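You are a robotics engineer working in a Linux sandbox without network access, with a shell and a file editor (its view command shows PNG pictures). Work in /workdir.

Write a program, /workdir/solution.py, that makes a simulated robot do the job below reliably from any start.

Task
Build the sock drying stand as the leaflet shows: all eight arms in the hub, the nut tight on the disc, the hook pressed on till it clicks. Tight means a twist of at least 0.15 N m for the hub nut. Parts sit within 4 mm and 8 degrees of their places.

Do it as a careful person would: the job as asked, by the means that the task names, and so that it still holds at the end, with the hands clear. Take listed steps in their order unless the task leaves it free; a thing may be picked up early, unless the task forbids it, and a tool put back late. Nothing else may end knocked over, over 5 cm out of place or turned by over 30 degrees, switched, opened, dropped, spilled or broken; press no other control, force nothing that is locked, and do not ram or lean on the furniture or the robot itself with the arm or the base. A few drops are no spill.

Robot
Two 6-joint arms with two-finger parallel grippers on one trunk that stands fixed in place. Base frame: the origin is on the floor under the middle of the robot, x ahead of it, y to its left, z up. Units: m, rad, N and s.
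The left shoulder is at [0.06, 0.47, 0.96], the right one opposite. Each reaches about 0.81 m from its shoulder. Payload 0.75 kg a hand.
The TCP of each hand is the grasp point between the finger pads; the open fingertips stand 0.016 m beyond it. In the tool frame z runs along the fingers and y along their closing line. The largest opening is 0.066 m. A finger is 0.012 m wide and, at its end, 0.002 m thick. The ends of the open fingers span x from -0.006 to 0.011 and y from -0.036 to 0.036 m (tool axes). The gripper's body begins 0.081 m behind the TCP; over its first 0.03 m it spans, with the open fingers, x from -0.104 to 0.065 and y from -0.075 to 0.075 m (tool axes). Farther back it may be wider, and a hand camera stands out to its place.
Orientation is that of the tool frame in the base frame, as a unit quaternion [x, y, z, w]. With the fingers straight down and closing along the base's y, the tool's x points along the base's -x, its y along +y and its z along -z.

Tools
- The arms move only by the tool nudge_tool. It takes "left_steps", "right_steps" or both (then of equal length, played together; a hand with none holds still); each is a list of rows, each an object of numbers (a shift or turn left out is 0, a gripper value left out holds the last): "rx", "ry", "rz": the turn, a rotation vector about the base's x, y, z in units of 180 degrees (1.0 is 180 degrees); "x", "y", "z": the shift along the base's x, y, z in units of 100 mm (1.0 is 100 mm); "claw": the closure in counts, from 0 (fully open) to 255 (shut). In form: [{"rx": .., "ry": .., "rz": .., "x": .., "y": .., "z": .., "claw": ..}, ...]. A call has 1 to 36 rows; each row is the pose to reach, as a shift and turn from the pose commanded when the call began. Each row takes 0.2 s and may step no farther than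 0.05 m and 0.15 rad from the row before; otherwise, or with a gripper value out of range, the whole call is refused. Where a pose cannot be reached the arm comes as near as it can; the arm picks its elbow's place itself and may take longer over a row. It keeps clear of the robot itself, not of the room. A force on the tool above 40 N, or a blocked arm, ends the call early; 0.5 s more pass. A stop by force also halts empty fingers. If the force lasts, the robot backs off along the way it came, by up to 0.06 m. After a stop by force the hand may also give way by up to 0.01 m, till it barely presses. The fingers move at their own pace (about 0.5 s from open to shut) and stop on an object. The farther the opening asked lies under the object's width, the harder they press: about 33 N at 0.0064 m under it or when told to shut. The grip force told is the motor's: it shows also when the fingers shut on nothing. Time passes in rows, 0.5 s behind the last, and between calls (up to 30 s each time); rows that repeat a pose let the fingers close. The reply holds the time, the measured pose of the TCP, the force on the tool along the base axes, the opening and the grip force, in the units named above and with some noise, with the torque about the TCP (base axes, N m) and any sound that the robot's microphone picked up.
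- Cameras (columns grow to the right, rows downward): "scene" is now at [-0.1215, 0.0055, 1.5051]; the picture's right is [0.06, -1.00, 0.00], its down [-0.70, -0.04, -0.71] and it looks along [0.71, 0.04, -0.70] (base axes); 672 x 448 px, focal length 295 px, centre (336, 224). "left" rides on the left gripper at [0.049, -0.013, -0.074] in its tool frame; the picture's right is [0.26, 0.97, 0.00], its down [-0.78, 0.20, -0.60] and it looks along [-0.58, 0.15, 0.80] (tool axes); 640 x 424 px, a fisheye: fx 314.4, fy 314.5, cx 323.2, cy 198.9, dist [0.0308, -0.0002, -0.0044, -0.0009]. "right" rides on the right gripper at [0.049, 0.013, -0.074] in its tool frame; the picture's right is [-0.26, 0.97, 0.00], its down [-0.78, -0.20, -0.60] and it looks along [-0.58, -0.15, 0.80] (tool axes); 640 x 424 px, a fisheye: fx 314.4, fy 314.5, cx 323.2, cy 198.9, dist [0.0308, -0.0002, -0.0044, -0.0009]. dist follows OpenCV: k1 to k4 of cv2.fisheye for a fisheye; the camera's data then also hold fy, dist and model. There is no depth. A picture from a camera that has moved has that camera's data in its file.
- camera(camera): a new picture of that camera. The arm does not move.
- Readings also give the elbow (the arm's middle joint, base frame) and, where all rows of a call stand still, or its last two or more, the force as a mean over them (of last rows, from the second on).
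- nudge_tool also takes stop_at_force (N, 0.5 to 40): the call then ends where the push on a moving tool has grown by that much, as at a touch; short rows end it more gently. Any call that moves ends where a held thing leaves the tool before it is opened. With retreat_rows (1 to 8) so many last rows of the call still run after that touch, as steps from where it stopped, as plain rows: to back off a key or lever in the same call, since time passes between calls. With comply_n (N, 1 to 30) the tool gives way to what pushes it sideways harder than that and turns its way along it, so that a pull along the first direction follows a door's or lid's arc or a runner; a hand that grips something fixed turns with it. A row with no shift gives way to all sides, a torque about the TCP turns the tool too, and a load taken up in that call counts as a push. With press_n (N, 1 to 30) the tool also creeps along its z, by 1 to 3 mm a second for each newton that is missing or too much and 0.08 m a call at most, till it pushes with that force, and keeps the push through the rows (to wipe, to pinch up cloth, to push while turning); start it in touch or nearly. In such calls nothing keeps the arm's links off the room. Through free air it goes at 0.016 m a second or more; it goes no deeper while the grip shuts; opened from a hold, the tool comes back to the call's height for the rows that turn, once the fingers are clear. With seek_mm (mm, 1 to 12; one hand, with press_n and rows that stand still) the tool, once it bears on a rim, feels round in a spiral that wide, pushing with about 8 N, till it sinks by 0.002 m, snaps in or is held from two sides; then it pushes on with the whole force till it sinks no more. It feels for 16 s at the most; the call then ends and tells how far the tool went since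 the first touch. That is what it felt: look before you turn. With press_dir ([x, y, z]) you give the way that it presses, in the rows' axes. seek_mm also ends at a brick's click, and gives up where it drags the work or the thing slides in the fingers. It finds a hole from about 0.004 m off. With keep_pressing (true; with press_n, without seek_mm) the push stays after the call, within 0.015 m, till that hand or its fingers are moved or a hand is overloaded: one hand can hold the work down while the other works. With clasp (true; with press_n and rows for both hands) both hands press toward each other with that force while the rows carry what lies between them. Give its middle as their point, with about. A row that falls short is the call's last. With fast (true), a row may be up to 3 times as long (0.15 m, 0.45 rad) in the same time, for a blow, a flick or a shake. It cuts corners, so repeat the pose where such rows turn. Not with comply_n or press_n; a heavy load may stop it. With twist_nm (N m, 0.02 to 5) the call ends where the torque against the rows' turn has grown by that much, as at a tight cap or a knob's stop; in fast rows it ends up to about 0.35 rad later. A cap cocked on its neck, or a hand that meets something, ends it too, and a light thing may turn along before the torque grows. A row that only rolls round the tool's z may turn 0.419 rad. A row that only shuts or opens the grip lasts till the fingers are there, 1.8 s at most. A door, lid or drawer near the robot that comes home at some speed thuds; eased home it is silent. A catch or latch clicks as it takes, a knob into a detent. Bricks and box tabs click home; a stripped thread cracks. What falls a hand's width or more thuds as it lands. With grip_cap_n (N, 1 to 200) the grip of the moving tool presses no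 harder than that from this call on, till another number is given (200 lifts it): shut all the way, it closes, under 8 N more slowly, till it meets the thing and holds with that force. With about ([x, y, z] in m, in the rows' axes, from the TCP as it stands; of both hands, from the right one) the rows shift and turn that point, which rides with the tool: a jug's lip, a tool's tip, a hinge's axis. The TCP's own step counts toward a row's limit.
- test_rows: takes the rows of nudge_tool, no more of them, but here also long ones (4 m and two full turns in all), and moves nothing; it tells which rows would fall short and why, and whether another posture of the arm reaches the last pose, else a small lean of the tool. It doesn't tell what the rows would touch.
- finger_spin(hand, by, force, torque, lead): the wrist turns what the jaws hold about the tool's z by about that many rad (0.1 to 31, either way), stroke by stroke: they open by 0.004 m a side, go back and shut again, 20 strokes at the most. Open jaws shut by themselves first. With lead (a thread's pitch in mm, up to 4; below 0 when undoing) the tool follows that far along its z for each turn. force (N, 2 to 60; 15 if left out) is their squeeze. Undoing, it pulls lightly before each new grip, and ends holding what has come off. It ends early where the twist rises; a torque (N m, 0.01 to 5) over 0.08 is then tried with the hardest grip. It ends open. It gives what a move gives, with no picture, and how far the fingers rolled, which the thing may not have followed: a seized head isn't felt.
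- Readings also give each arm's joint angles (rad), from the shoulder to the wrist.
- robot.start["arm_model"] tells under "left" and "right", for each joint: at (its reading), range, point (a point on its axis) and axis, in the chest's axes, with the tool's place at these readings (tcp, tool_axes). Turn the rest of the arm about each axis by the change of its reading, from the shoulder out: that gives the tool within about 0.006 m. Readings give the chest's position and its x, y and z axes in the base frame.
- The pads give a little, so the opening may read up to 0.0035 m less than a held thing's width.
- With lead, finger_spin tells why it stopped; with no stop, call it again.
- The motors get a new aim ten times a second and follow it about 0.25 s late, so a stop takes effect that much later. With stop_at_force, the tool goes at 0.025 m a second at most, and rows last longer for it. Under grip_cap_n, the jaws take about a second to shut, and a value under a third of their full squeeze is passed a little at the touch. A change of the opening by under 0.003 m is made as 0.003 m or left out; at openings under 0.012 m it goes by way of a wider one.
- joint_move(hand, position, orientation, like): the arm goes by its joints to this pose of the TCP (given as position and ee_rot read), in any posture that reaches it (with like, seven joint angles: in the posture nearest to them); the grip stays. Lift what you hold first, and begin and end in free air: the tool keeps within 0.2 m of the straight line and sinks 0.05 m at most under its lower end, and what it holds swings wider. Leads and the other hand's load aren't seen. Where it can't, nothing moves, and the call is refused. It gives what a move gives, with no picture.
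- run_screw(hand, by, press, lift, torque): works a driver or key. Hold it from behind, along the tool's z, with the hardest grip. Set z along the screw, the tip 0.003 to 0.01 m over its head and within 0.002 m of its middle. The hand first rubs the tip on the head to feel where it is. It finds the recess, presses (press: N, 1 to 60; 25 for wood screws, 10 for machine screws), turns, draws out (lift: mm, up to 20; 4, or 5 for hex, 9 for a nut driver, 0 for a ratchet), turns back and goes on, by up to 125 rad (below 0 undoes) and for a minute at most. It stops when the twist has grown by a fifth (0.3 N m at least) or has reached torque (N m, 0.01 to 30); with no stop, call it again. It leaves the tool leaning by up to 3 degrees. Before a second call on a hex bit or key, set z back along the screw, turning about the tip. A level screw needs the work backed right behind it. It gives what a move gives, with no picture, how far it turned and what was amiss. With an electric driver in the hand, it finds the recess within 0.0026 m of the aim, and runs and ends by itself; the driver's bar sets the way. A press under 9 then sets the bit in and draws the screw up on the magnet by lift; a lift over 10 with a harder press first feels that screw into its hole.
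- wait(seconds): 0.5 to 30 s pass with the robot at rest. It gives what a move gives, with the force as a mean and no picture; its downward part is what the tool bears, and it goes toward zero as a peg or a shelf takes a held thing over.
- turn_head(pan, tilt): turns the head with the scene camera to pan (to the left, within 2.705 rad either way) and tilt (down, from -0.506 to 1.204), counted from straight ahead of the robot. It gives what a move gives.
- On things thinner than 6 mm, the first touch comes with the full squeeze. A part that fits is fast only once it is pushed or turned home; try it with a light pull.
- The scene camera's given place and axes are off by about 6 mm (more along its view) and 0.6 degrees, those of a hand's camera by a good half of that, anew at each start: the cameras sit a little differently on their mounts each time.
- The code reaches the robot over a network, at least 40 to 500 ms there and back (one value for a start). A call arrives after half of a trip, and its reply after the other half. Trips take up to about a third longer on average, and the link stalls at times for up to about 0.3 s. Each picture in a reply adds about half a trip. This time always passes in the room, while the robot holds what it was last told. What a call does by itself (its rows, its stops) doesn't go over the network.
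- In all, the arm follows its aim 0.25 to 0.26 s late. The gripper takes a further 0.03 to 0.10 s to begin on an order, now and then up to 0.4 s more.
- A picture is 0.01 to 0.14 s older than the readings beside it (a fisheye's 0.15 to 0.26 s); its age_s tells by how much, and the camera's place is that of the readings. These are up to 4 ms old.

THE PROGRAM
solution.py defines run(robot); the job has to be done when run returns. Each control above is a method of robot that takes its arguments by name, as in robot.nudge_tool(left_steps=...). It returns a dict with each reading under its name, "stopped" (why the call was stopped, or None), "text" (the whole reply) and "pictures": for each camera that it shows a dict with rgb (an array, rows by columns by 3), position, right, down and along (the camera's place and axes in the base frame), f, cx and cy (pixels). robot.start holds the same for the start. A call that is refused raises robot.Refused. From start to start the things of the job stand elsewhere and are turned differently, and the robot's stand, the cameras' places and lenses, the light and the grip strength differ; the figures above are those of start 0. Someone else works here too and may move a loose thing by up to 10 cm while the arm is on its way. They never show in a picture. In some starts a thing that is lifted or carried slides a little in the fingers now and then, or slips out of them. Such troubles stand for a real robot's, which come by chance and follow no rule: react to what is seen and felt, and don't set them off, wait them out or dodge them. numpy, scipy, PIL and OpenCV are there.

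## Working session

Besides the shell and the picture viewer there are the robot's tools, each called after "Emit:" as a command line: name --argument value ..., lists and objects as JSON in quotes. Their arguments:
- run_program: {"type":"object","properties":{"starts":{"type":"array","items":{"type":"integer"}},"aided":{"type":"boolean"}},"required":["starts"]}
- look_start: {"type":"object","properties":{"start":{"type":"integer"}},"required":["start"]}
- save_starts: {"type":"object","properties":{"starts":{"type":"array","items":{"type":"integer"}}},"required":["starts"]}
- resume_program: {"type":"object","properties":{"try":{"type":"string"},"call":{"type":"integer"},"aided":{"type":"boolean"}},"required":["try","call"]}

Start 0 reads:
clock: 0.0
left_position: [0.2921, 0.7486, 1.0191]
left_ee_rot: [-0.001, 1.0, -0.011, -0.009]
left_ft_force: [-0.1, 0.0, -0.3]
left_wrist_torque: [0.02, -0.02, 0.01]
left_gripper_width: 0.0661
left_grip_force: 0.1
left_joint angles: [-0.876, 0.037, 0.0, 1.665, 0.0, 1.468, -0.874]
left_elbow: [0.105, 0.5241, 1.2579]
right_position: [0.2721, -0.0971, 1.0765]
right_ee_rot: [-0.003, 1.0, -0.01, -0.006]
right_ft_force: [-0.6, -0.2, 0.3]
right_wrist_torque: [0.02, 0.03, -0.01]
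right_gripper_width: 0.0661
right_grip_force: 0.1
right_joint angles: [1.054, 0.267, 0.0, 1.161, 0.0, 1.737, 1.047]
right_elbow: [0.127, -0.3508, 1.234]
chest position: [0.0001, 0.0, 0.9599]
chest axes: [[1.0, -0.0004, 0.0], [0.0004, 1.0, 0.0], [0.0, 0.0, 1.0]]
head pan, tilt: [0.063, 0.782]
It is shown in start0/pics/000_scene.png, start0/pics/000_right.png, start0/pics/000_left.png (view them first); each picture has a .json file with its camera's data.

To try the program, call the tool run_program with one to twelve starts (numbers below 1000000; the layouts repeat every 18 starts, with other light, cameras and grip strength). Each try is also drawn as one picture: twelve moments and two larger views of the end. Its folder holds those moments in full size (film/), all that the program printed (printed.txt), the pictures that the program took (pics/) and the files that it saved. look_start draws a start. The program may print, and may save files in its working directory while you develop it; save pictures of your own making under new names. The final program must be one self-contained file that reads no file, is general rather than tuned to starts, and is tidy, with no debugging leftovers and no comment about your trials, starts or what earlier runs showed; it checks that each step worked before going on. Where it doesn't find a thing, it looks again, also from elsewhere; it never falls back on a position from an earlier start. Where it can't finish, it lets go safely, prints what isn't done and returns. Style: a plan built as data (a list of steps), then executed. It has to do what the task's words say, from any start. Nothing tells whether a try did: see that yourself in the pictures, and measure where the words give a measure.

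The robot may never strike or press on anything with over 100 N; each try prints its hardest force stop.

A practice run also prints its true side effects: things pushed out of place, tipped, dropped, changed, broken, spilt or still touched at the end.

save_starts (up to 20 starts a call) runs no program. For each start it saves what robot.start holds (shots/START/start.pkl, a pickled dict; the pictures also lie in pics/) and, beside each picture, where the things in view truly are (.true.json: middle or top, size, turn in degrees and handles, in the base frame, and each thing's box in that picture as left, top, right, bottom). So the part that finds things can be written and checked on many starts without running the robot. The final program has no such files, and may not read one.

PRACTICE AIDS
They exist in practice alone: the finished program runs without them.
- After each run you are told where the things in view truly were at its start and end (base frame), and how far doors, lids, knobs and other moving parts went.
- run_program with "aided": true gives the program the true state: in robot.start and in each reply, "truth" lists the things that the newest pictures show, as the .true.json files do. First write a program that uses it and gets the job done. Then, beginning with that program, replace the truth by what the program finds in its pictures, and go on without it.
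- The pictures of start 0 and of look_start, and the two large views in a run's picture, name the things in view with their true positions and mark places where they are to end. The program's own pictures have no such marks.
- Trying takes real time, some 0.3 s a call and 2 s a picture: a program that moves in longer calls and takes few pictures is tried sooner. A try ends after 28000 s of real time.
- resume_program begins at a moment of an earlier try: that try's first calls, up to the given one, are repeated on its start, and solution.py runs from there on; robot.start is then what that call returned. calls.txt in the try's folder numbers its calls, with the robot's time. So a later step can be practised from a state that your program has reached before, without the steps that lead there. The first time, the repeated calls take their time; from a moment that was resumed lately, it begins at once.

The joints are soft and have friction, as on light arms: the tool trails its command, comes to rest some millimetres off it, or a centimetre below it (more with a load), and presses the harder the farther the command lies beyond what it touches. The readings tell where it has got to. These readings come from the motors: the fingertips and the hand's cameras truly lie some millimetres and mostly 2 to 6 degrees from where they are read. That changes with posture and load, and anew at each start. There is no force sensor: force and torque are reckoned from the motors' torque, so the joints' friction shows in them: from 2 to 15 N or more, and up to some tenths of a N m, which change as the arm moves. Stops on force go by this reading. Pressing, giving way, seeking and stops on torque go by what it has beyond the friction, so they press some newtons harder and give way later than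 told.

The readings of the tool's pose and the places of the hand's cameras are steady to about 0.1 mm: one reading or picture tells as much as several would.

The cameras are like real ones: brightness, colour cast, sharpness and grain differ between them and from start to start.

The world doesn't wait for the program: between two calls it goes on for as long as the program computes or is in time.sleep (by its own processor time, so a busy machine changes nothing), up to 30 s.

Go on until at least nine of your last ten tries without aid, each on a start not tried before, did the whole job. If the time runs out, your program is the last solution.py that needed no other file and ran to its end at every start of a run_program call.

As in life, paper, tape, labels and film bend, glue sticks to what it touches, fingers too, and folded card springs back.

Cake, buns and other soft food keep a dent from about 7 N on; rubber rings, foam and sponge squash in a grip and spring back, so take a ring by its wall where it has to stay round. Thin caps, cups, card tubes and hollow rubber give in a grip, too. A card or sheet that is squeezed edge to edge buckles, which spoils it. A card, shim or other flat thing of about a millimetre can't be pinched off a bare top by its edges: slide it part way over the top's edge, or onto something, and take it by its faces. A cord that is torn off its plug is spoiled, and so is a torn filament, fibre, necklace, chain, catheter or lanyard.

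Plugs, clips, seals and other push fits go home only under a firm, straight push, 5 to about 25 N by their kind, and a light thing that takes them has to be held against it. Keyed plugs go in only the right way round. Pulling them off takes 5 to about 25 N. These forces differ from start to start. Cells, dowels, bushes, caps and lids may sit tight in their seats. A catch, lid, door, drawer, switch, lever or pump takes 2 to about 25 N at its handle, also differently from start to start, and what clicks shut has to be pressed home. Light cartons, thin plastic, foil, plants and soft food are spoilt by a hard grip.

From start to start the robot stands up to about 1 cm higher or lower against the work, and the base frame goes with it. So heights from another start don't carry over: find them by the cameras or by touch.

```bash
cd /workdir; ls -laR . | head -50; cat start0/pics/*.json; nproc; free -g; python3 -c "import sys,cv2,scipy,numpy;print(sys.version,cv2.__version__,scipy.__version__,numpy.__version__)"; pip list 2>/dev/null
```

```text
.:
total 16
drwxr-xr-x  4 agent agent 4096 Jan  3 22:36 .
drwxr-xr-x 22 root  root  4096 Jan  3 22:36 ..
drwxr-xr-x  2 agent agent 4096 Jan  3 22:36 pics
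drwxr-xr-x  3 agent agent 4096 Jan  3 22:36 start0

./pics:
total 8
drwxr-xr-x 2 agent agent 4096 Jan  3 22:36 .
drwxr-xr-x 4 agent agent 4096 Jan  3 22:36 ..

./start0:
total 12
drwxr-xr-x 3 agent agent 4096 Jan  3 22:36 .
drwxr-xr-x 4 agent agent 4096 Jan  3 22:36 ..
drwxr-xr-x 2 agent agent 4096 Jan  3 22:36 pics

./start0/pics:
total 1196
drwxr-xr-x 2 agent agent   4096 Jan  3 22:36 .
drwxr-xr-x 3 agent agent   4096 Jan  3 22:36 ..
-rw-r--r-- 1 agent agent    276 Jan  1  1970 000_left.json
-rw-r--r-- 1 agent agent 398282 Jan  1  1970 000_left.png
-rw-r--r-- 1 agent agent    278 Jan  1  1970 000_right.json
-rw-r--r-- 1 agent agent 384909 Jan  1  1970 000_right.png
-rw-r--r-- 1 agent agent    198 Jan  1  1970 000_scene.json
-rw-r--r-- 1 agent agent 415366 Jan  1  1970 000_scene.png
{"position": [0.2453, 0.7369, 1.0946], "right": [-0.2577, 0.9661, -0.0162], "down": [0.7848, 0.219, 0.5798], "along": [0.5637, 0.1367, -0.8146], "f": 314.4, "cx": 323.2, "cy": 198.9, "fy": 314.5, "dist": [0.0308, -0.0002, -0.0044, -0.0009], "model": "fisheye", "age_s": 0.226}{"position": [0.2244, -0.0835, 1.1513], "right": [0.2499, 0.9681, -0.0214], "down": [0.7825, -0.1889, 0.5933], "along": [0.5703, -0.165, -0.8047], "f": 314.4, "cx": 323.2, "cy": 198.9, "fy": 314.5, "dist": [0.0308, -0.0002, -0.0044, -0.0009], "model": "fisheye", "age_s": 0.235}{"position": [-0.1215, 0.0055, 1.5051], "right": [0.0624, -0.9981, 0.0], "down": [-0.7034, -0.044, -0.7094], "along": [0.7081, 0.0443, -0.7048], "f": 295.2, "cx": 336.0, "cy": 224.0, "age_s": 0.025}2
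               total        used        free      shared  buff/cache   available
Mem:               3           0           3           0           0           3
Swap:              0           0           0
3.13.15 (main, Aug  5 2026, 12:25:43) [GCC 15.3.0] 4.12.0 1.16.1 2.3.5
```

View /workdir/start0/pics/000_scene.png

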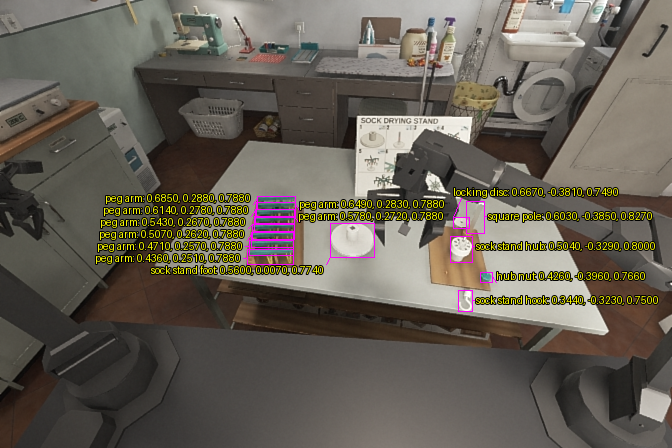

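View /workdir/start0/pics/000_right.png

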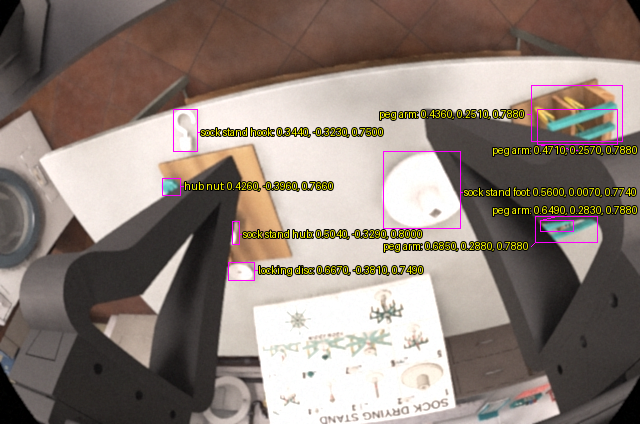

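View /workdir/start0/pics/000_left.png

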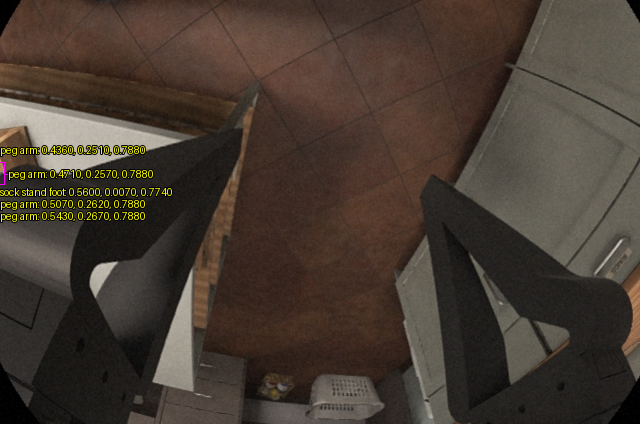

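Emit:
save_starts --starts '[0,1,2,3,4,5,6,7,8,9,10,11,12,13,14,15,16,17]'

```text
shots/0: start.pkl, pics/000_scene.true.json, pics/000_right.true.json, pics/000_left.true.json
shots/1: start.pkl, pics/000_scene.true.json, pics/000_right.true.json, pics/000_left.true.json
shots/2: start.pkl, pics/000_scene.true.json, pics/000_right.true.json, pics/000_left.true.json
shots/3: start.pkl, pics/000_scene.true.json, pics/000_right.true.json, pics/000_left.true.json
shots/4: start.pkl, pics/000_scene.true.json, pics/000_right.true.json, pics/000_left.true.json
shots/5: start.pkl, pics/000_scene.true.json, pics/000_right.true.json, pics/000_left.true.json
shots/6: start.pkl, pics/000_scene.true.json, pics/000_right.true.json, pics/000_left.true.json
shots/7: start.pkl, pics/000_scene.true.json, pics/000_right.true.json, pics/000_left.true.json
shots/8: start.pkl, pics/000_scene.true.json, pics/000_right.true.json, pics/000_left.true.json
shots/9: start.pkl, pics/000_scene.true.json, pics/000_right.true.json, pics/000_left.true.json
shots/10: start.pkl, pics/000_scene.true.json, pics/000_right.true.json, pics/000_left.true.json
shots/11: start.pkl, pics/000_scene.true.json, pics/000_right.true.json, pics/000_left.true.json
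shots/12: start.pkl, pics/000_scene.true.json, pics/000_right.true.json, pics/000_left.true.json
shots/13: start.pkl, pics/000_scene.true.json, pics/000_right.true.json, pics/000_left.true.json
shots/14: start.pkl, pics/000_scene.true.json, pics/000_right.true.json, pics/000_left.true.json
shots/15: start.pkl, pics/000_scene.true.json, pics/000_right.true.json, pics/000_left.true.json
shots/16: start.pkl, pics/000_scene.true.json, pics/000_right.true.json, pics/000_left.true.json
shots/17: start.pkl, pics/000_scene.true.json, pics/000_right.true.json, pics/000_left.true.json
```

```bash
cd /workdir; ls shots/0/pics; cat shots/0/pics/000_scene.true.json; python3 -c "
import pickle
d=pickle.load(open('shots/0/start.pkl','rb'))
for k,v in d.items():
    if k=='pictures':
        for c,p in v.items(): print(c,{a:(b if a!='rgb' else b.shape) for a,b in p.items()})
    else: print(k,repr(v))
"
```

```text
000_left.json
000_left.png
000_left.true.json
000_right.json
000_right.png
000_right.true.json
000_scene.json
000_scene.png
000_scene.true.json
{"time_s": 0.0, "things": [{"name": "sock stand foot", "centre": [0.56, 0.007, 0.774], "size": [0.147, 0.147, 0.061], "yaw": 132.0, "tilt": 0, "foot_top_z": [0.744, 0.805], "box": [330, 223, 374, 257]}, {"name": "square pole", "centre": [0.603, -0.385, 0.827], "size": [0.016, 0.016, 0.15], "yaw": -96.0, "tilt": 0, "foot_top_z": [0.752, 0.902], "box": [466, 201, 484, 233]}, {"name": "sock stand hub", "centre": [0.504, -0.329, 0.8], "size": [0.058, 0.058, 0.097], "yaw": 64.0, "tilt": 0, "foot_top_z": [0.752, 0.849], "box": [450, 236, 472, 262]}, {"name": "peg arm", "centre": [0.436, 0.251, 0.788], "size": [0.132, 0.008, 0.064], "yaw": -82.0, "tilt": 0, "foot_top_z": [0.756, 0.82], "box": [247, 249, 293, 264]}, {"name": "peg arm", "centre":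 [0.471, 0.257, 0.788], "size": [0.132, 0.008, 0.064], "yaw": -82.0, "tilt": 0, "foot_top_z": [0.756, 0.82], "box": [249, 240, 293, 255]}, {"name": "peg arm", "centre": [0.507, 0.262, 0.788], "size": [0.132, 0.008, 0.064], "yaw": -82.0, "tilt": 0, "foot_top_z": [0.756, 0.82], "box": [251, 232, 293, 247]}, {"name": "peg arm", "centre": [0.543, 0.267, 0.788], "size": [0.132, 0.008, 0.064], "yaw": -82.0, "tilt": 0, "foot_top_z": [0.756, 0.82], "box": [252, 224, 294, 239]}, {"name": "peg arm", "centre": [0.578, 0.272, 0.788], "size": [0.132, 0.008, 0.064], "yaw": -82.0, "tilt": 0, "foot_top_z": [0.756, 0.82], "box": [254, 216, 294, 231]}, {"name": "peg arm", "centre": [0.614, 0.278, 0.788], "size": [0.132, 0.008, 0.064], "yaw": -82.0, "tilt": 0, "foot_top_z": [0.756, 0.82], "box": [255, 209, 294, 223]}, {"name": "peg arm", "centre": [0.649, 0.283, 0.788], "size": [0.132, 0.008, 0.064], "yaw": -82.0, "tilt": 0, "foot_top_z": [0.756, 0.82], "box": [256, 202, 295, 217]}, {"name": "peg arm", "centre": [0.685, 0.288, 0.788], "size": [0.132, 0.008, 0.064], "yaw": -82.0, "tilt": 0, "foot_top_z": [0.756, 0.82], "box": [257, 196, 295, 209]}, {"name": "locking disc", "centre": [0.667, -0.381, 0.749], "size": [0.054, 0.054, 0.01], "yaw": 37.0, "tilt": 0, "foot_top_z": [0.744, 0.754], "box": [453, 217, 469, 228]}, {"name": "hub nut", "centre": [0.426, -0.396, 0.766], "size": [0.031, 0.031, 0.029], "yaw": 64.0, "tilt": 0, "foot_top_z": [0.752, 0.781], "box": [480, 272, 492, 282]}, {"name": "sock stand hook", "centre": [0.344, -0.323, 0.75], "size": [0.037, 0.018, 0.062], "yaw": -111.0, "tilt": 98, "foot_top_z": [0.737, 0.764], "box": [458, 290, 472, 311]}]}stopped None
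text 'clock: 0.0\nleft_position: [0.2921, 0.7486, 1.0191]\nleft_ee_rot: [-0.001, 1.0, -0.011, -0.009]\nleft_ft_force: [-0.1, 0.0, -0.3]\nleft_wrist_torque: [0.02, -0.02, 0.01]\nleft_gripper_width: 0.0661\nleft_grip_force: 0.1\nleft_joint angles: [-0.876, 0.037, 0.0, 1.665, 0.0, 1.468, -0.874]\nleft_elbow: [0.105, 0.5241, 1.2579]\nright_position: [0.2721, -0.0971, 1.0765]\nright_ee_rot: [-0.003, 1.0, -0.01, -0.006]\nright_ft_force: [-0.6, -0.2, 0.3]\nright_wrist_torque: [0.02, 0.03, -0.01]\nright_gripper_width: 0.0661\nright_grip_force: 0.1\nright_joint angles: [1.054, 0.267, 0.0, 1.161, 0.0, 1.737, 1.047]\nright_elbow: [0.127, -0.3508, 1.234]\nchest position: [0.0001, 0.0, 0.9599]\nchest axes: [[1.0, -0.0004, 0.0], [0.0004, 1.0, 0.0], [0.0, 0.0, 1.0]]\nhead pan, tilt: [0.063, 0.782]'
clock 0.0
left_position [0.2921, 0.7486, 1.0191]
left_ee_rot [-0.001, 1.0, -0.011, -0.009]
left_ft_force [-0.1, 0.0, -0.3]
left_wrist_torque [0.02, -0.02, 0.01]
left_gripper_width 0.0661
left_grip_force 0.1
left_joint angles [-0.876, 0.037, 0.0, 1.665, 0.0, 1.468, -0.874]
left_elbow [0.105, 0.5241, 1.2579]
right_position [0.2721, -0.0971, 1.0765]
right_ee_rot [-0.003, 1.0, -0.01, -0.006]
right_ft_force [-0.6, -0.2, 0.3]
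right_wrist_torque [0.02, 0.03, -0.01]
right_gripper_width 0.0661
right_grip_force 0.1
right_joint angles [1.054, 0.267, 0.0, 1.161, 0.0, 1.737, 1.047]
right_elbow [0.127, -0.3508, 1.234]
chest position [0.0001, 0.0, 0.9599]
chest axes [[1.0, -0.0004, 0.0], [0.0004, 1.0, 0.0], [0.0, 0.0, 1.0]]
head pan, tilt [0.063, 0.782]
scene {'position': array([-0.1215,  0.0055,  1.5051]), 'right': array([ 0.0624, -0.9981,  0.    ]), 'down': array([-0.7034, -0.044 , -0.7094]), 'along': array([ 0.7081,  0.0443, -0.7048]), 'f': 295.2, 'cx': 336.0, 'cy': 224.0, 'age_s': 0.025, 'rgb': (448, 672, 3)}
right {'position': array([ 0.2244, -0.0835,  1.1513]), 'right': array([ 0.2499,  0.9681, -0.0214]), 'down': array([ 0.7825, -0.1889,  0.5933]), 'along': array([ 0.5703, -0.165 , -0.8047]), 'f': 314.4, 'cx': 323.2, 'cy': 198.9, 'fy': 314.5, 'dist': array([ 0.0308, -0.0002, -0.0044, -0.0009]), 'model': 'fisheye', 'age_s': 0.235, 'rgb': (424, 640, 3)}
left {'position': array([0.2453, 0.7369, 1.0946]), 'right': array([-0.2577,  0.9661, -0.0162]), 'down': array([0.7848, 0.219 , 0.5798]), 'along': array([ 0.5637,  0.1367, -0.8146]), 'f': 314.4, 'cx': 323.2, 'cy': 198.9, 'fy': 314.5, 'dist': array([ 0.0308, -0.0002, -0.0044, -0.0009]), 'model': 'fisheye', 'age_s': 0.226, 'rgb': (424, 640, 3)}
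arm_model {'left': {'at': [-0.8765, 0.0363, 0.00017, 1.66452, -0.00087, 1.46852, -0.87528], 'range': [[-3.05433, 3.05433], [-1.81514, 1.22173], [0.0, 0.0], [0.03491, 3.10669], [-3.05433, 3.05433], [-1.8326, 2.19911], [-3.05433, 3.05433]], 'point': [[0.06, 0.47, -0.048], [0.06, 0.47, 0.0], [0.06, 0.47, 0.0], [0.105, 0.5241, 0.2976], [0.2319, 0.6765, 0.2717], [0.2954, 0.7527, 0.2588], [0.2934, 0.7505, 0.1541]], 'axis': [[0.0, 0.0, -1.0], [-0.7685, 0.6399, 0.0], [0.0, 0.0, 0.0], [-0.7685, 0.6399, 0.0], [-0.6345, -0.762, 0.1296], [-0.7684, 0.6399, 0.0009], [0.0184, 0.0208, 0.9996]], 'slides': [False, False, False, False, False, False, False], 'tcp': [0.2918, 0.7485, 0.0591], 'tool_axes': [[-0.9998, -0.0017, 0.0177], [-0.0021, 0.9998, -0.0208], [-0.0176, -0.0208, -0.9996]]}, 'right': {'at': [1.05348, 0.26773, 0.0, 1.16099, 0.00087, 1.7359, 1.04667], 'range': [[-3.05433, 3.05433], [-1.81514, 1.22173], [0.0, 0.0], [0.03491, 3.10669], [-3.05433, 3.05433], [-1.8326, 2.19911], [-3.05433, 3.05433]], 'point': [[0.06, -0.47, -0.0481], [0.06, -0.47, 0.0], [0.06, -0.47, 0.0], [0.1276, -0.3511, 0.2736], [0.2255, -0.179, 0.3019], [0.2745, -0.093, 0.316], [0.2732, -0.095, 0.2113]], 'axis': [[0.0, 0.0, 1.0], [-0.8692, 0.4945, 0.0], [0.0, 0.0, 0.0], [-0.8692, 0.4945, 0.0], [0.4895, 0.8604, 0.1416], [-0.8692, 0.4944, 0.0009], [-0.0121, -0.0195, -0.9997]], 'slides': [False, False, False, False, False, False, False], 'tcp': [0.2722, -0.0969, 0.1164], 'tool_axes': [[-0.9999, -0.0062, 0.0114], [-0.0064, 0.9998, -0.0194], [-0.0113, -0.0195, -0.9997]]}}
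```

```bash
cd /workdir; python3 -c "
import json,pickle
for s in range(18):
    d=pickle.load(open(f'shots/{s}/start.pkl','rb'))
    t=json.load(open(f'shots/{s}/pics/000_scene.true.json'))['things']
    print(s,d['left_position'],d['right_position'],d['head pan, tilt'],d['chest position'], d['pictures']['scene']['f'])
    arms=[x for x in t if x['name']=='peg arm']
    for x in t:
        if x['name']!='peg arm' or x is arms[0] or x is arms[-1]:
            print('   ',x['name'],x['centre'],x['size'],x['yaw'],x['tilt'],x['foot_top_z'])
"
python3 -c "
from PIL import Image
ims=[Image.open(f'shots/{s}/pics/000_scene.png').crop((150,90,620,370)) for s in range(18)]
for k in range(2):
    M=Image.new('RGB',(470*3,280*3))
    for i in range(9): M.paste(ims[k*9+i],(470*(i%3),280*(i//3)))
    M.save(f'/tmp/m{k}.png')
"
```

```text
0 [0.2921, 0.7486, 1.0191] [0.2721, -0.0971, 1.0765] [0.063, 0.782] [0.0001, 0.0, 0.9599] 295.2
    sock stand foot [0.56, 0.007, 0.774] [0.147, 0.147, 0.061] 132.0 0 [0.744, 0.805]
    square pole [0.603, -0.385, 0.827] [0.016, 0.016, 0.15] -96.0 0 [0.752, 0.902]
    sock stand hub [0.504, -0.329, 0.8] [0.058, 0.058, 0.097] 64.0 0 [0.752, 0.849]
    peg arm [0.436, 0.251, 0.788] [0.132, 0.008, 0.064] -82.0 0 [0.756, 0.82]
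    peg arm [0.685, 0.288, 0.788] [0.132, 0.008, 0.064] -82.0 0 [0.756, 0.82]
    locking disc [0.667, -0.381, 0.749] [0.054, 0.054, 0.01] 37.0 0 [0.744, 0.754]
    hub nut [0.426, -0.396, 0.766] [0.031, 0.031, 0.029] 64.0 0 [0.752, 0.781]
    sock stand hook [0.344, -0.323, 0.75] [0.037, 0.018, 0.062] -111.0 98 [0.737, 0.764]
1 [0.2191, 0.7899, 1.0009] [0.3495, 0.0168, 0.9594] [0.01, 0.756] [0.0001, 0.0001, 0.96] 307.6
    sock stand foot [0.583, 0.127, 0.775] [0.147, 0.147, 0.061] -110.0 0 [0.744, 0.805]
    square pole [0.671, -0.217, 0.827] [0.016, 0.016, 0.15] -88.0 0 [0.752, 0.902]
    sock stand hub [0.659, -0.149, 0.801] [0.058, 0.058, 0.097] -77.0 0 [0.752, 0.85]
    peg arm [0.412, 0.355, 0.788] [0.132, 0.008, 0.064] -81.0 0 [0.756, 0.82]
    peg arm [0.661, 0.394, 0.788] [0.132, 0.008, 0.064] -81.0 0 [0.756, 0.82]
    locking disc [0.414, -0.146, 0.749] [0.054, 0.054, 0.01] -138.0 0 [0.744, 0.754]
    hub nut [0.561, -0.116, 0.767] [0.031, 0.031, 0.029] -168.0 0 [0.752, 0.781]
    sock stand hook [0.488, -0.256, 0.757] [0.037, 0.018, 0.062] 30.0 106 [0.735, 0.779]
    hub board [0.579, -0.175, 0.758] [0.17, 0.25, 0.028] -88.0 0 [0.744, 0.772]
2 [0.3051, 0.1798, 1.0716] [0.3336, -0.1149, 1.0147] [-0.195, 0.864] [-0.0002, 0.0002, 0.96] 302.7
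    sock stand foot [0.437, -0.096, 0.78] [0.147, 0.147, 0.061] 158.0 0 [0.75, 0.811]
    square pole [0.483, -0.408, 0.833] [0.016, 0.016, 0.15] -96.0 0 [0.758, 0.908]
    sock stand hub [0.562, -0.318, 0.798] [0.058, 0.058, 0.097] -78.0 0 [0.75, 0.847]
    peg arm [0.33, 0.186, 0.794] [0.132, 0.008, 0.064] -70.0 0 [0.762, 0.826]
    peg arm [0.568, 0.271, 0.794] [0.132, 0.008, 0.064] -70.0 0 [0.762, 0.826]
    locking disc [0.558, -0.417, 0.755] [0.054, 0.054, 0.01] -85.0 0 [0.75, 0.76]
    hub nut [0.398, -0.346, 0.772] [0.031, 0.031, 0.029] 164.0 0 [0.758, 0.787]
    sock stand hook [0.244, -0.402, 0.756] [0.037, 0.018, 0.062] 21.0 98 [0.742, 0.77]
    arm board [0.45, 0.224, 0.781] [0.18, 0.28, 0.062] -70.0 0 [0.75, 0.812]
    hub board [0.398, -0.354, 0.764] [0.17, 0.25, 0.028] -96.0 0 [0.75, 0.778]
3 [0.4258, 0.3212, 1.0599] [0.2819, -0.0601, 1.0341] [-0.152, 0.798] [0.0, -0.0, 0.96] 310.3
    sock stand foot [0.413, 0.037, 0.768] [0.147, 0.147, 0.061] -129.0 0 [0.737, 0.798]
    square pole [0.583, -0.352, 0.82] [0.016, 0.016, 0.15] -96.0 0 [0.745, 0.895]
    sock stand hub [0.541, -0.244, 0.794] [0.058, 0.058, 0.097] -114.0 0 [0.745, 0.842]
    peg arm [0.313, 0.339, 0.781] [0.132, 0.008, 0.064] -100.0 0 [0.749, 0.813]
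    peg arm [0.561, 0.297, 0.781] [0.132, 0.008, 0.064] -100.0 0 [0.749, 0.813]
    locking disc [0.318, -0.307, 0.742] [0.054, 0.054, 0.01] 67.0 0 [0.737, 0.747]
    hub nut [0.487, -0.322, 0.76] [0.031, 0.031, 0.029] 17.0 0 [0.745, 0.774]
    sock stand hook [0.353, -0.395, 0.744] [0.037, 0.018, 0.062] -130.0 98 [0.73, 0.758]
    arm board [0.436, 0.314, 0.768] [0.18, 0.28, 0.062] -100.0 0 [0.737, 0.799]
    hub board [0.498, -0.298, 0.751] [0.17, 0.25, 0.028] -96.0 0 [0.737, 0.765]
4 [0.3797, 0.3247, 1.0411] [0.2865, -0.0114, 1.0308] [0.192, 0.993] [-0.0, -0.0002, 0.96] 293.3
    sock stand foot [0.482, 0.059, 0.767] [0.147, 0.147, 0.061] 99.0 0 [0.737, 0.798]
    square pole [0.539, -0.311, 0.82] [0.016, 0.016, 0.15] -91.0 0 [0.745, 0.895]
    sock stand hub [0.276, -0.286, 0.785] [0.058, 0.058, 0.097] -176.0 0 [0.737, 0.834]
    peg arm [0.402, 0.432, 0.781] [0.132, 0.008, 0.064] -108.0 0 [0.749, 0.813]
    peg arm [0.642, 0.354, 0.781] [0.132, 0.008, 0.064] -108.0 0 [0.749, 0.813]
    locking disc [0.469, -0.198, 0.75] [0.054, 0.054, 0.01] 119.0 0 [0.745, 0.755]
    hub nut [0.447, -0.323, 0.759] [0.031, 0.031, 0.029] -35.0 0 [0.745, 0.774]
    sock stand hook [0.4, -0.221, 0.751] [0.037, 0.018, 0.062] -65.0 98 [0.738, 0.765]
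    arm board [0.521, 0.389, 0.768] [0.18, 0.28, 0.062] -108.0 0 [0.737, 0.799]
    hub board [0.45, -0.264, 0.751] [0.17, 0.25, 0.028] -91.0 0 [0.737, 0.765]
5 [0.3793, 0.4015, 0.9943] [0.2836, 0.0345, 0.965] [0.438, 0.963] [-0.0001, 0.0, 0.9601] 298.9
    sock stand foot [0.409, 0.17, 0.781] [0.147, 0.147, 0.061] 23.0 0 [0.751, 0.812]
    square pole [0.453, -0.13, 0.834] [0.016, 0.016, 0.15] -70.0 0 [0.759, 0.909]
    sock stand hub [0.538, -0.067, 0.799] [0.058, 0.058, 0.097] 47.0 0 [0.751, 0.848]
    peg arm [0.233, 0.452, 0.795] [0.132, 0.008, 0.064] -82.0 0 [0.763, 0.827]
    peg arm [0.482, 0.489, 0.795] [0.132, 0.008, 0.064] -82.0 0 [0.763, 0.827]
    locking disc [0.359, -0.121, 0.764] [0.054, 0.054, 0.01] -139.0 0 [0.759, 0.769]
    hub nut [0.25, -0.243, 0.766] [0.031, 0.031, 0.029] 100.0 8 [0.749, 0.783]
    sock stand hook [0.286, -0.167, 0.765] [0.037, 0.018, 0.062] 71.0 98 [0.751, 0.779]
    arm board [0.358, 0.466, 0.782] [0.18, 0.28, 0.062] -82.0 0 [0.751, 0.813]
    hub board [0.353, -0.118, 0.765] [0.17, 0.25, 0.028] -70.0 0 [0.751, 0.779]
6 [0.3163, 0.7268, 1.0144] [0.2764, -0.0831, 1.0535] [0.054, 0.785] [-0.0, 0.0001, 0.96] 299.5
    sock stand foot [0.571, -0.045, 0.768] [0.147, 0.147, 0.061] -135.0 0 [0.738, 0.799]
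    square pole [0.638, -0.423, 0.821] [0.016, 0.016, 0.15] -77.0 0 [0.746, 0.896]
    sock stand hub [0.615, -0.351, 0.794] [0.058, 0.058, 0.097] -104.0 0 [0.746, 0.843]
    peg arm [0.417, 0.183, 0.782] [0.132, 0.008, 0.064] -80.0 0 [0.75, 0.814]
    peg arm [0.665, 0.227, 0.782] [0.132, 0.008, 0.064] -80.0 0 [0.75, 0.814]
    locking disc [0.468, -0.353, 0.751] [0.054, 0.054, 0.01] 155.0 0 [0.746, 0.756]
    hub nut [0.369, -0.394, 0.752] [0.031, 0.031, 0.029] -21.0 0 [0.738, 0.767]
    sock stand hook [0.54, -0.337, 0.752] [0.037, 0.018, 0.062] 108.0 98 [0.738, 0.766]
7 [0.345, 0.3774, 1.0488] [0.3507, 0.0079, 0.9556] [0.283, 1.03] [-0.0002, 0.0001, 0.9601] 288.7
    sock stand foot [0.359, 0.138, 0.772] [0.147, 0.147, 0.061] -25.0 0 [0.741, 0.802]
    square pole [0.54, -0.213, 0.824] [0.016, 0.016, 0.15] -85.0 0 [0.749, 0.899]
    sock stand hub [0.546, -0.106, 0.798] [0.058, 0.058, 0.097] -34.0 0 [0.749, 0.846]
    peg arm [0.236, 0.462, 0.785] [0.132, 0.008, 0.064] -108.0 0 [0.753, 0.817]
    peg arm [0.475, 0.382, 0.785] [0.132, 0.008, 0.064] -108.0 0 [0.753, 0.817]
    locking disc [0.432, -0.243, 0.754] [0.054, 0.054, 0.01] -21.0 0 [0.749, 0.759]
    hub nut [0.248, -0.184, 0.756] [0.031, 0.031, 0.029] -63.0 0 [0.741, 0.77]
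    sock stand hook [0.34, -0.23, 0.756] [0.037, 0.018, 0.062] -135.0 98 [0.739, 0.772]
    arm board [0.354, 0.418, 0.772] [0.18, 0.28, 0.062] -108.0 0 [0.741, 0.803]
    hub board [0.446, -0.176, 0.755] [0.17, 0.25, 0.028] -85.0 0 [0.741, 0.769]
8 [0.4101, 0.3221, 1.0074] [0.3496, -0.0313, 1.0088] [-0.068, 0.703] [-0.0001, 0.0, 0.9599] 326.3
    sock stand foot [0.477, -0.001, 0.768] [0.147, 0.147, 0.061] 12.0 0 [0.737, 0.798]
    square pole [0.594, -0.331, 0.82] [0.016, 0.016, 0.15] -91.0 0 [0.745, 0.895]
    sock stand hub [0.606, -0.226, 0.794] [0.058, 0.058, 0.097] -43.0 0 [0.745, 0.842]
    peg arm [0.376, 0.337, 0.781] [0.132, 0.008, 0.064] -89.0 0 [0.749, 0.813]
    peg arm [0.628, 0.34, 0.781] [0.132, 0.008, 0.064] -89.0 0 [0.749, 0.813]
    locking disc [0.358, -0.246, 0.747] [0.054, 0.054, 0.01] 30.0 10 [0.736, 0.758]
    hub nut [0.536, -0.297, 0.76] [0.031, 0.031, 0.029] 83.0 0 [0.745, 0.774]
    sock stand hook [0.48, -0.265, 0.752] [0.037, 0.018, 0.062] -47.0 98 [0.738, 0.766]
    arm board [0.502, 0.334, 0.768] [0.18, 0.28, 0.062] -89.0 0 [0.737, 0.799]
    hub board [0.505, -0.285, 0.751] [0.17, 0.25, 0.028] -91.0 0 [0.737, 0.765]
9 [0.3026, 0.1849, 1.0813] [0.3472, -0.0545, 0.9946] [-0.134, 0.735] [-0.0, -0.0001, 0.9599] 291.3
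    sock stand foot [0.465, 0.025, 0.766] [0.147, 0.147, 0.061] 145.0 0 [0.736, 0.797]
    square pole [0.606, -0.349, 0.819] [0.016, 0.016, 0.15] -85.0 0 [0.744, 0.894]
    sock stand hub [0.484, -0.259, 0.793] [0.058, 0.058, 0.097] -107.0 0 [0.744, 0.841]
    peg arm [0.303, 0.291, 0.78] [0.132, 0.008, 0.064] -86.0 0 [0.748, 0.812]
    peg arm [0.554, 0.309, 0.78] [0.132, 0.008, 0.064] -86.0 0 [0.748, 0.812]
    locking disc [0.355, -0.366, 0.741] [0.054, 0.054, 0.01] 121.0 0 [0.736, 0.746]
    hub nut [0.654, -0.327, 0.752] [0.031, 0.031, 0.029] -80.0 7 [0.735, 0.768]
    sock stand hook [0.587, -0.256, 0.751] [0.037, 0.018, 0.062] -24.0 98 [0.737, 0.764]
    arm board [0.429, 0.296, 0.767] [0.18, 0.28, 0.062] -86.0 0 [0.736, 0.798]
    hub board [0.512, -0.312, 0.75] [0.17, 0.25, 0.028] -85.0 0 [0.736, 0.764]
10 [0.3183, 0.2724, 1.0955] [0.349, -0.0347, 0.9854] [-0.016, 0.909] [-0.0001, -0.0002, 0.96] 258.8
    sock stand foot [0.476, 0.064, 0.78] [0.147, 0.147, 0.061] -173.0 0 [0.75, 0.811]
    square pole [0.538, -0.276, 0.833] [0.016, 0.016, 0.15] -79.0 0 [0.758, 0.908]
    sock stand hub [0.354, -0.228, 0.806] [0.058, 0.058, 0.097] 24.0 0 [0.758, 0.855]
    peg arm [0.299, 0.333, 0.794] [0.132, 0.008, 0.064] -95.0 0 [0.762, 0.826]
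    peg arm [0.55, 0.311, 0.794] [0.132, 0.008, 0.064] -95.0 0 [0.762, 0.826]
    locking disc [0.447, -0.25, 0.763] [0.054, 0.054, 0.01] -31.0 0 [0.758, 0.768]
    hub nut [0.339, -0.379, 0.764] [0.031, 0.031, 0.029] 87.0 0 [0.75, 0.779]
    sock stand hook [0.598, -0.249, 0.756] [0.037, 0.018, 0.062] -94.0 98 [0.743, 0.77]
    hub board [0.442, -0.249, 0.764] [0.17, 0.25, 0.028] -79.0 0 [0.75, 0.778]
    arm board [0.424, 0.318, 0.781] [0.18, 0.28, 0.062] -95.0 0 [0.75, 0.812]
11 [0.371, 0.3211, 1.0597] [0.344, -0.0721, 1.0069] [-0.307, 0.864] [-0.0, -0.0001, 0.96] 281.0
    sock stand foot [0.486, 0.056, 0.769] [0.147, 0.147, 0.061] 100.0 0 [0.739, 0.8]
    square pole [0.511, -0.359, 0.822] [0.016, 0.016, 0.15] -88.0 0 [0.747, 0.897]
    sock stand hub [0.3, -0.486, 0.768] [0.058, 0.058, 0.097] 165.0 86 [0.724, 0.812]
    peg arm [0.323, 0.284, 0.783] [0.132, 0.008, 0.064] -81.0 0 [0.751, 0.815]
    peg arm [0.572, 0.325, 0.783] [0.132, 0.008, 0.064] -81.0 0 [0.751, 0.815]
    locking disc [0.413, -0.279, 0.752] [0.054, 0.054, 0.01] 35.0 0 [0.747, 0.757]
    hub nut [0.595, -0.289, 0.753] [0.031, 0.031, 0.029] -44.0 0 [0.739, 0.768]
    sock stand hook [0.294, -0.29, 0.753] [0.037, 0.018, 0.062] 3.0 98 [0.74, 0.767]
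    arm board [0.448, 0.3, 0.77] [0.18, 0.28, 0.062] -81.0 0 [0.739, 0.801]
    hub board [0.419, -0.317, 0.753] [0.17, 0.25, 0.028] -88.0 0 [0.739, 0.767]
12 [0.348, 0.2323, 1.0563] [0.3461, -0.0572, 0.9555] [-0.22, 0.88] [-0.0001, 0.0001, 0.9601] 273.4
    sock stand foot [0.366, 0.004, 0.77] [0.147, 0.147, 0.061] 27.0 0 [0.74, 0.801]
    square pole [0.517, -0.328, 0.823] [0.016, 0.016, 0.15] -81.0 0 [0.748, 0.898]
    sock stand hub [0.438, -0.251, 0.797] [0.058, 0.058, 0.097] 55.0 0 [0.748, 0.845]
    peg arm [0.258, 0.255, 0.784] [0.132, 0.008, 0.064] -91.0 0 [0.752, 0.816]
    peg arm [0.509, 0.252, 0.784] [0.132, 0.008, 0.064] -91.0 0 [0.752, 0.816]
    locking disc [0.545, -0.213, 0.751] [0.054, 0.054, 0.01] 27.0 13 [0.738, 0.763]
    hub nut [0.29, -0.344, 0.756] [0.031, 0.031, 0.029] 141.0 9 [0.738, 0.773]
    sock stand hook [0.296, -0.419, 0.747] [0.037, 0.018, 0.062] 20.0 98 [0.733, 0.76]
    arm board [0.383, 0.249, 0.771] [0.18, 0.28, 0.062] -91.0 0 [0.74, 0.802]
    hub board [0.421, -0.299, 0.754] [0.17, 0.25, 0.028] -81.0 0 [0.74, 0.768]
13 [0.3758, 0.1813, 1.0071] [0.3309, -0.1221, 1.043] [-0.346, 0.906] [-0.0, 0.0, 0.96] 280.7
    sock stand foot [0.452, -0.077, 0.77] [0.147, 0.147, 0.061] -137.0 0 [0.739, 0.8]
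    square pole [0.563, -0.436, 0.822] [0.016, 0.016, 0.15] -104.0 0 [0.747, 0.897]
    sock stand hub [0.305, -0.457, 0.788] [0.058, 0.058, 0.097] -108.0 0 [0.739, 0.836]
    peg arm [0.331, 0.2, 0.783] [0.132, 0.008, 0.064] -92.0 0 [0.751, 0.815]
    peg arm [0.583, 0.193, 0.783] [0.132, 0.008, 0.064] -92.0 0 [0.751, 0.815]
    locking disc [0.369, -0.334, 0.752] [0.054, 0.054, 0.01] 87.0 0 [0.747, 0.757]
    hub nut [0.497, -0.32, 0.762] [0.031, 0.031, 0.029] -170.0 0 [0.747, 0.776]
    sock stand hook [0.394, -0.424, 0.753] [0.037, 0.018, 0.062] -60.0 100 [0.736, 0.771]
    arm board [0.457, 0.192, 0.77] [0.18, 0.28, 0.062] -92.0 0 [0.739, 0.801]
    hub board [0.486, -0.371, 0.753] [0.17, 0.25, 0.028] -104.0 0 [0.739, 0.767]
14 [0.2911, 0.7513, 1.0753] [0.3438, -0.0731, 1.0199] [0.082, 0.873] [0.0002, 0.0, 0.9597] 264.6
    sock stand foot [0.494, 0.004, 0.781] [0.147, 0.147, 0.061] 47.0 0 [0.75, 0.811]
    square pole [0.544, -0.379, 0.833] [0.016, 0.016, 0.15] -97.0 0 [0.758, 0.908]
    sock stand hub [0.305, -0.255, 0.799] [0.058, 0.058, 0.097] -11.0 0 [0.75, 0.847]
    peg arm [0.393, 0.269, 0.794] [0.132, 0.008, 0.064] -98.0 0 [0.762, 0.826]
    peg arm [0.643, 0.232, 0.794] [0.132, 0.008, 0.064] -98.0 0 [0.762, 0.826]
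    locking disc [0.49, -0.263, 0.763] [0.054, 0.054, 0.01] 36.0 0 [0.758, 0.768]
    hub nut [0.614, -0.335, 0.765] [0.031, 0.031, 0.029] 73.0 0 [0.75, 0.779]
    sock stand hook [0.56, -0.271, 0.765] [0.037, 0.018, 0.062] -3.0 98 [0.751, 0.779]
    hub board [0.46, -0.324, 0.764] [0.17, 0.25, 0.028] -97.0 0 [0.75, 0.778]
15 [0.3348, 0.1131, 1.0075] [0.3597, -0.2109, 0.9939] [-0.312, 1.004] [-0.0, -0.0001, 0.96] 344.6
    sock stand foot [0.441, -0.108, 0.774] [0.147, 0.147, 0.061] 55.0 0 [0.744, 0.805]
    square pole [0.473, -0.376, 0.827] [0.016, 0.016, 0.15] -99.0 0 [0.752, 0.902]
    sock stand hub [0.277, -0.349, 0.8] [0.058, 0.058, 0.097] 31.0 0 [0.752, 0.849]
    peg arm [0.34, 0.206, 0.788] [0.132, 0.008, 0.064] -98.0 0 [0.756, 0.82]
    peg arm [0.59, 0.171, 0.788] [0.132, 0.008, 0.064] -98.0 0 [0.756, 0.82]
    locking disc [0.375, -0.33, 0.757] [0.054, 0.054, 0.01] 156.0 0 [0.752, 0.762]
    hub nut [0.552, -0.406, 0.758] [0.031, 0.031, 0.029] 88.0 0 [0.744, 0.773]
    sock stand hook [0.462, -0.414, 0.756] [0.037, 0.018, 0.062] 37.0 106 [0.734, 0.778]
    hub board [0.391, -0.318, 0.758] [0.17, 0.25, 0.028] -99.0 0 [0.744, 0.772]
    arm board [0.464, 0.185, 0.775] [0.18, 0.28, 0.062] -98.0 0 [0.744, 0.806]
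16 [0.3375, 0.2479, 1.0858] [0.3463, -0.0588, 0.9571] [0.145, 0.853] [0.0001, 0.0, 0.9598] 258.6
    sock stand foot [0.542, 0.059, 0.772] [0.147, 0.147, 0.061] -78.0 0 [0.741, 0.802]
    square pole [0.661, -0.255, 0.824] [0.016, 0.016, 0.15] -73.0 0 [0.749, 0.899]
    sock stand hub [0.55, -0.269, 0.798] [0.058, 0.058, 0.097] 144.0 0 [0.749, 0.846]
    peg arm [0.351, 0.36, 0.785] [0.132, 0.008, 0.064] -99.0 0 [0.753, 0.817]
    peg arm [0.6, 0.32, 0.785] [0.132, 0.008, 0.064] -99.0 0 [0.753, 0.817]
    locking disc [0.683, -0.182, 0.753] [0.054, 0.054, 0.01] 23.0 14 [0.74, 0.765]
    hub nut [0.385, -0.338, 0.756] [0.031, 0.031, 0.029] 164.0 0 [0.741, 0.77]
    sock stand hook [0.608, -0.215, 0.756] [0.037, 0.018, 0.062] -127.0 98 [0.742, 0.77]
    hub board [0.562, -0.238, 0.755] [0.17, 0.25, 0.028] -73.0 0 [0.741, 0.769]
    arm board [0.475, 0.336, 0.772] [0.18, 0.28, 0.062] -99.0 0 [0.741, 0.803]
17 [0.3426, 0.4208, 1.0373] [0.2859, 0.0154, 0.9613] [-0.014, 0.904] [0.0001, -0.0002, 0.9599] 330.0
    sock stand foot [0.448, 0.078, 0.777] [0.147, 0.147, 0.061] -37.0 0 [0.747, 0.808]
    square pole [0.506, -0.307, 0.83] [0.016, 0.016, 0.15] -86.0 0 [0.755, 0.905]
    sock stand hub [0.448, -0.194, 0.803] [0.058, 0.058, 0.097] -51.0 0 [0.755, 0.852]
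    peg arm [0.282, 0.406, 0.791] [0.132, 0.008, 0.064] -94.0 0 [0.759, 0.823]
    peg arm [0.533, 0.388, 0.791] [0.132, 0.008, 0.064] -94.0 0 [0.759, 0.823]
    locking disc [0.293, -0.324, 0.76] [0.054, 0.054, 0.01] 159.0 0 [0.755, 0.765]
    hub nut [0.249, -0.19, 0.761] [0.031, 0.031, 0.029] -161.0 0 [0.747, 0.776]
    sock stand hook [0.398, -0.282, 0.761] [0.037, 0.018, 0.062] 127.0 98 [0.747, 0.775]
    arm board [0.407, 0.392, 0.778] [0.18, 0.28, 0.062] -94.0 0 [0.747, 0.809]
    hub board [0.413, -0.269, 0.761] [0.17, 0.25, 0.028] -86.0 0 [0.747, 0.775]
```

View /tmp/m0.png

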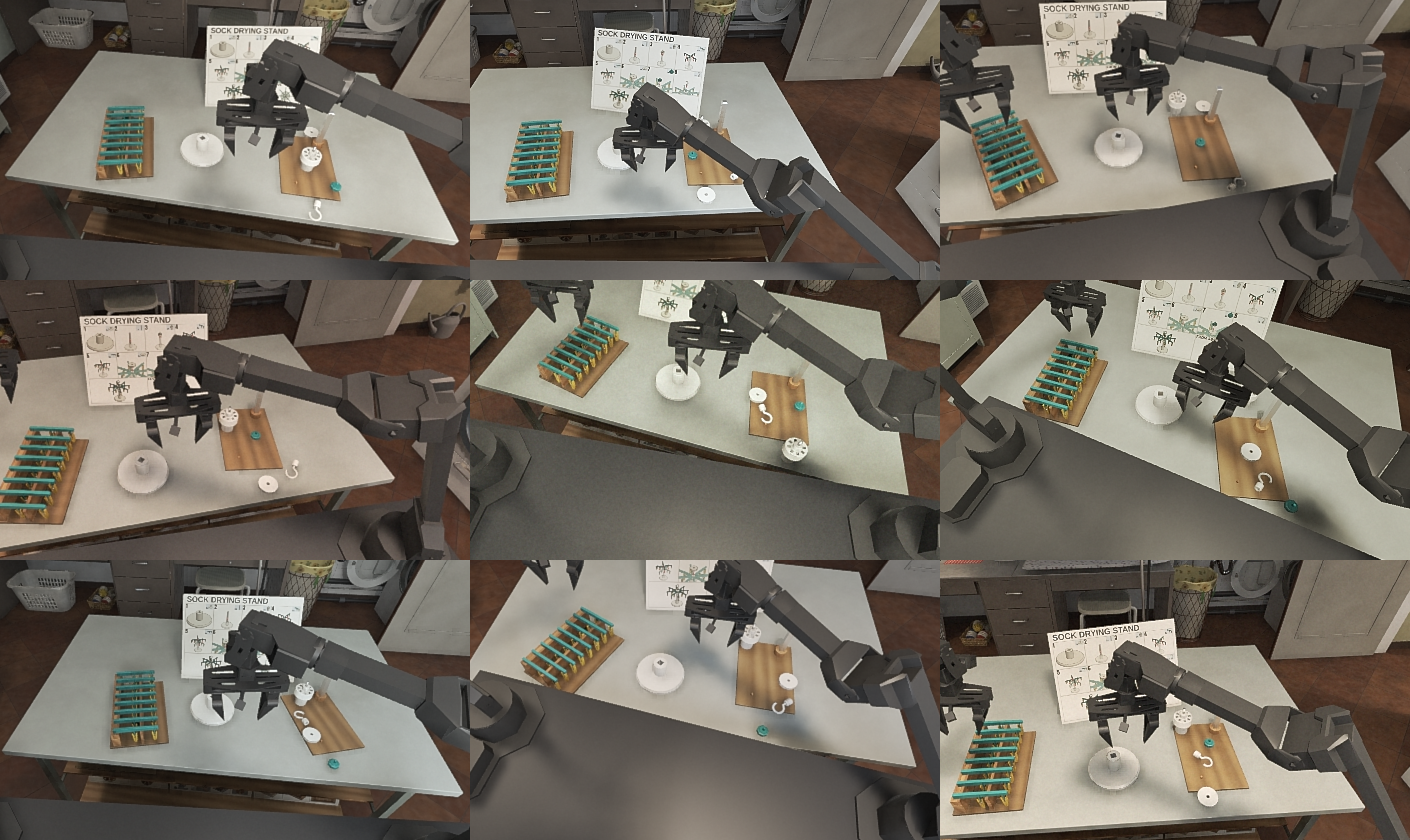

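View /tmp/m1.png

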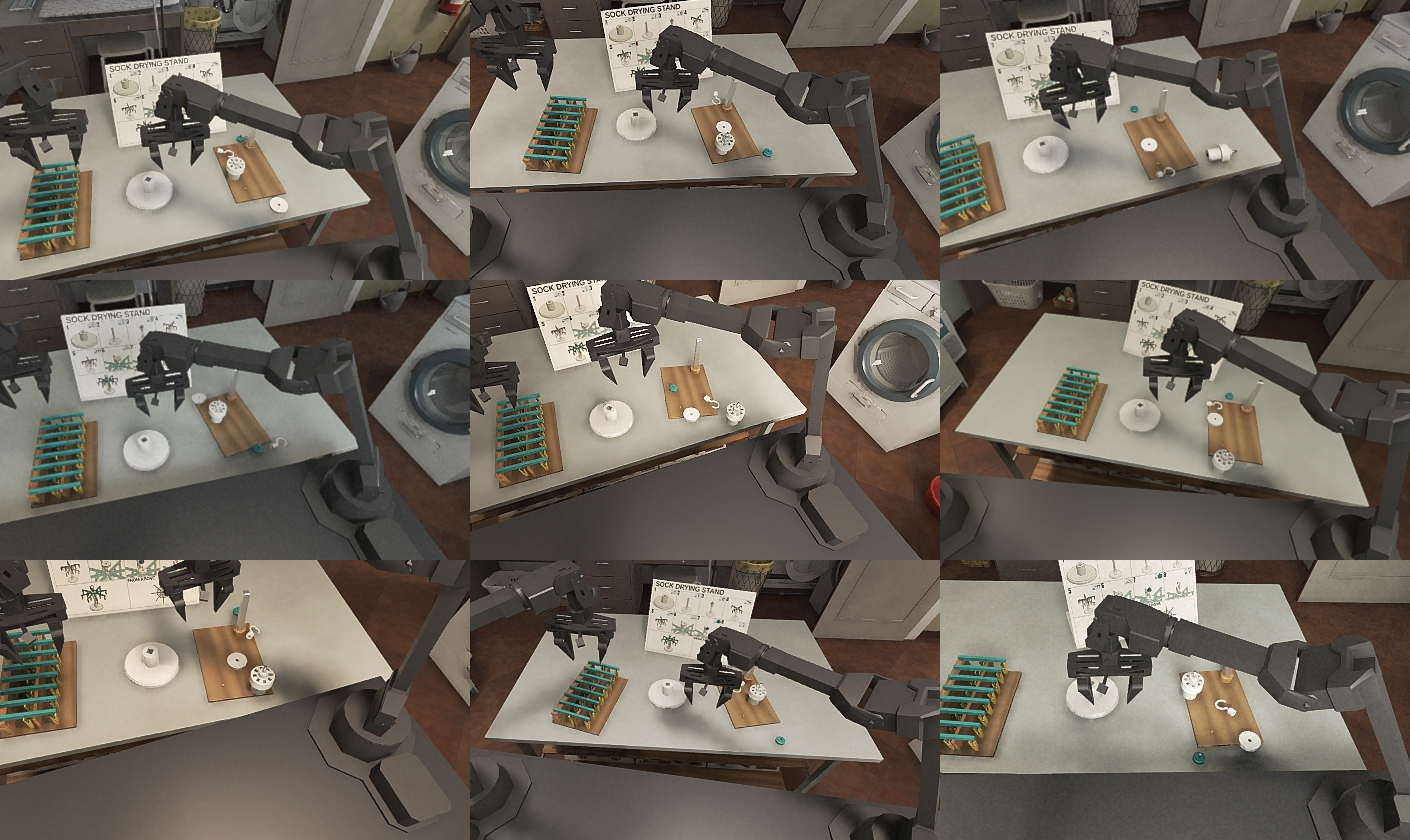

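Emit:
look_start --start 2

```text
clock: 0.0
left_position: [0.3051, 0.1798, 1.0716]
left_ee_rot: [0.002, 1.0, 0.008, -0.008]
left_ft_force: [-0.5, 0.2, 0.1]
left_wrist_torque: [0.02, 0.0, 0.02]
left_gripper_width: 0.066
left_grip_force: 0.0
left_joint angles: [0.869, 0.084, 0.0, 1.429, 0.002, 1.649, 0.864]
left_elbow: [0.1149, 0.405, 1.2539]
right_position: [0.3336, -0.1149, 1.0147]
right_ee_rot: [-0.003, 1.0, -0.009, -0.007]
right_ft_force: [0.5, -0.4, -1.0]
right_wrist_torque: [-0.02, 0.02, -0.03]
right_gripper_width: 0.066
right_grip_force: 0.1
right_joint angles: [0.915, 0.33, 0.0, 1.274, 0.0, 1.56, 0.908]
right_elbow: [0.153, -0.3479, 1.2248]
chest position: [-0.0002, 0.0002, 0.96]
chest axes: [[1.0, -0.0005, 0.0], [0.0005, 1.0, 0.0], [0.0, 0.0, 1.0]]
head pan, tilt: [-0.195, 0.864]
pictures: runs/002_start2/pics/000_scene.png, runs/002_start2/pics/000_right.png, runs/002_start2/pics/000_left.png
```

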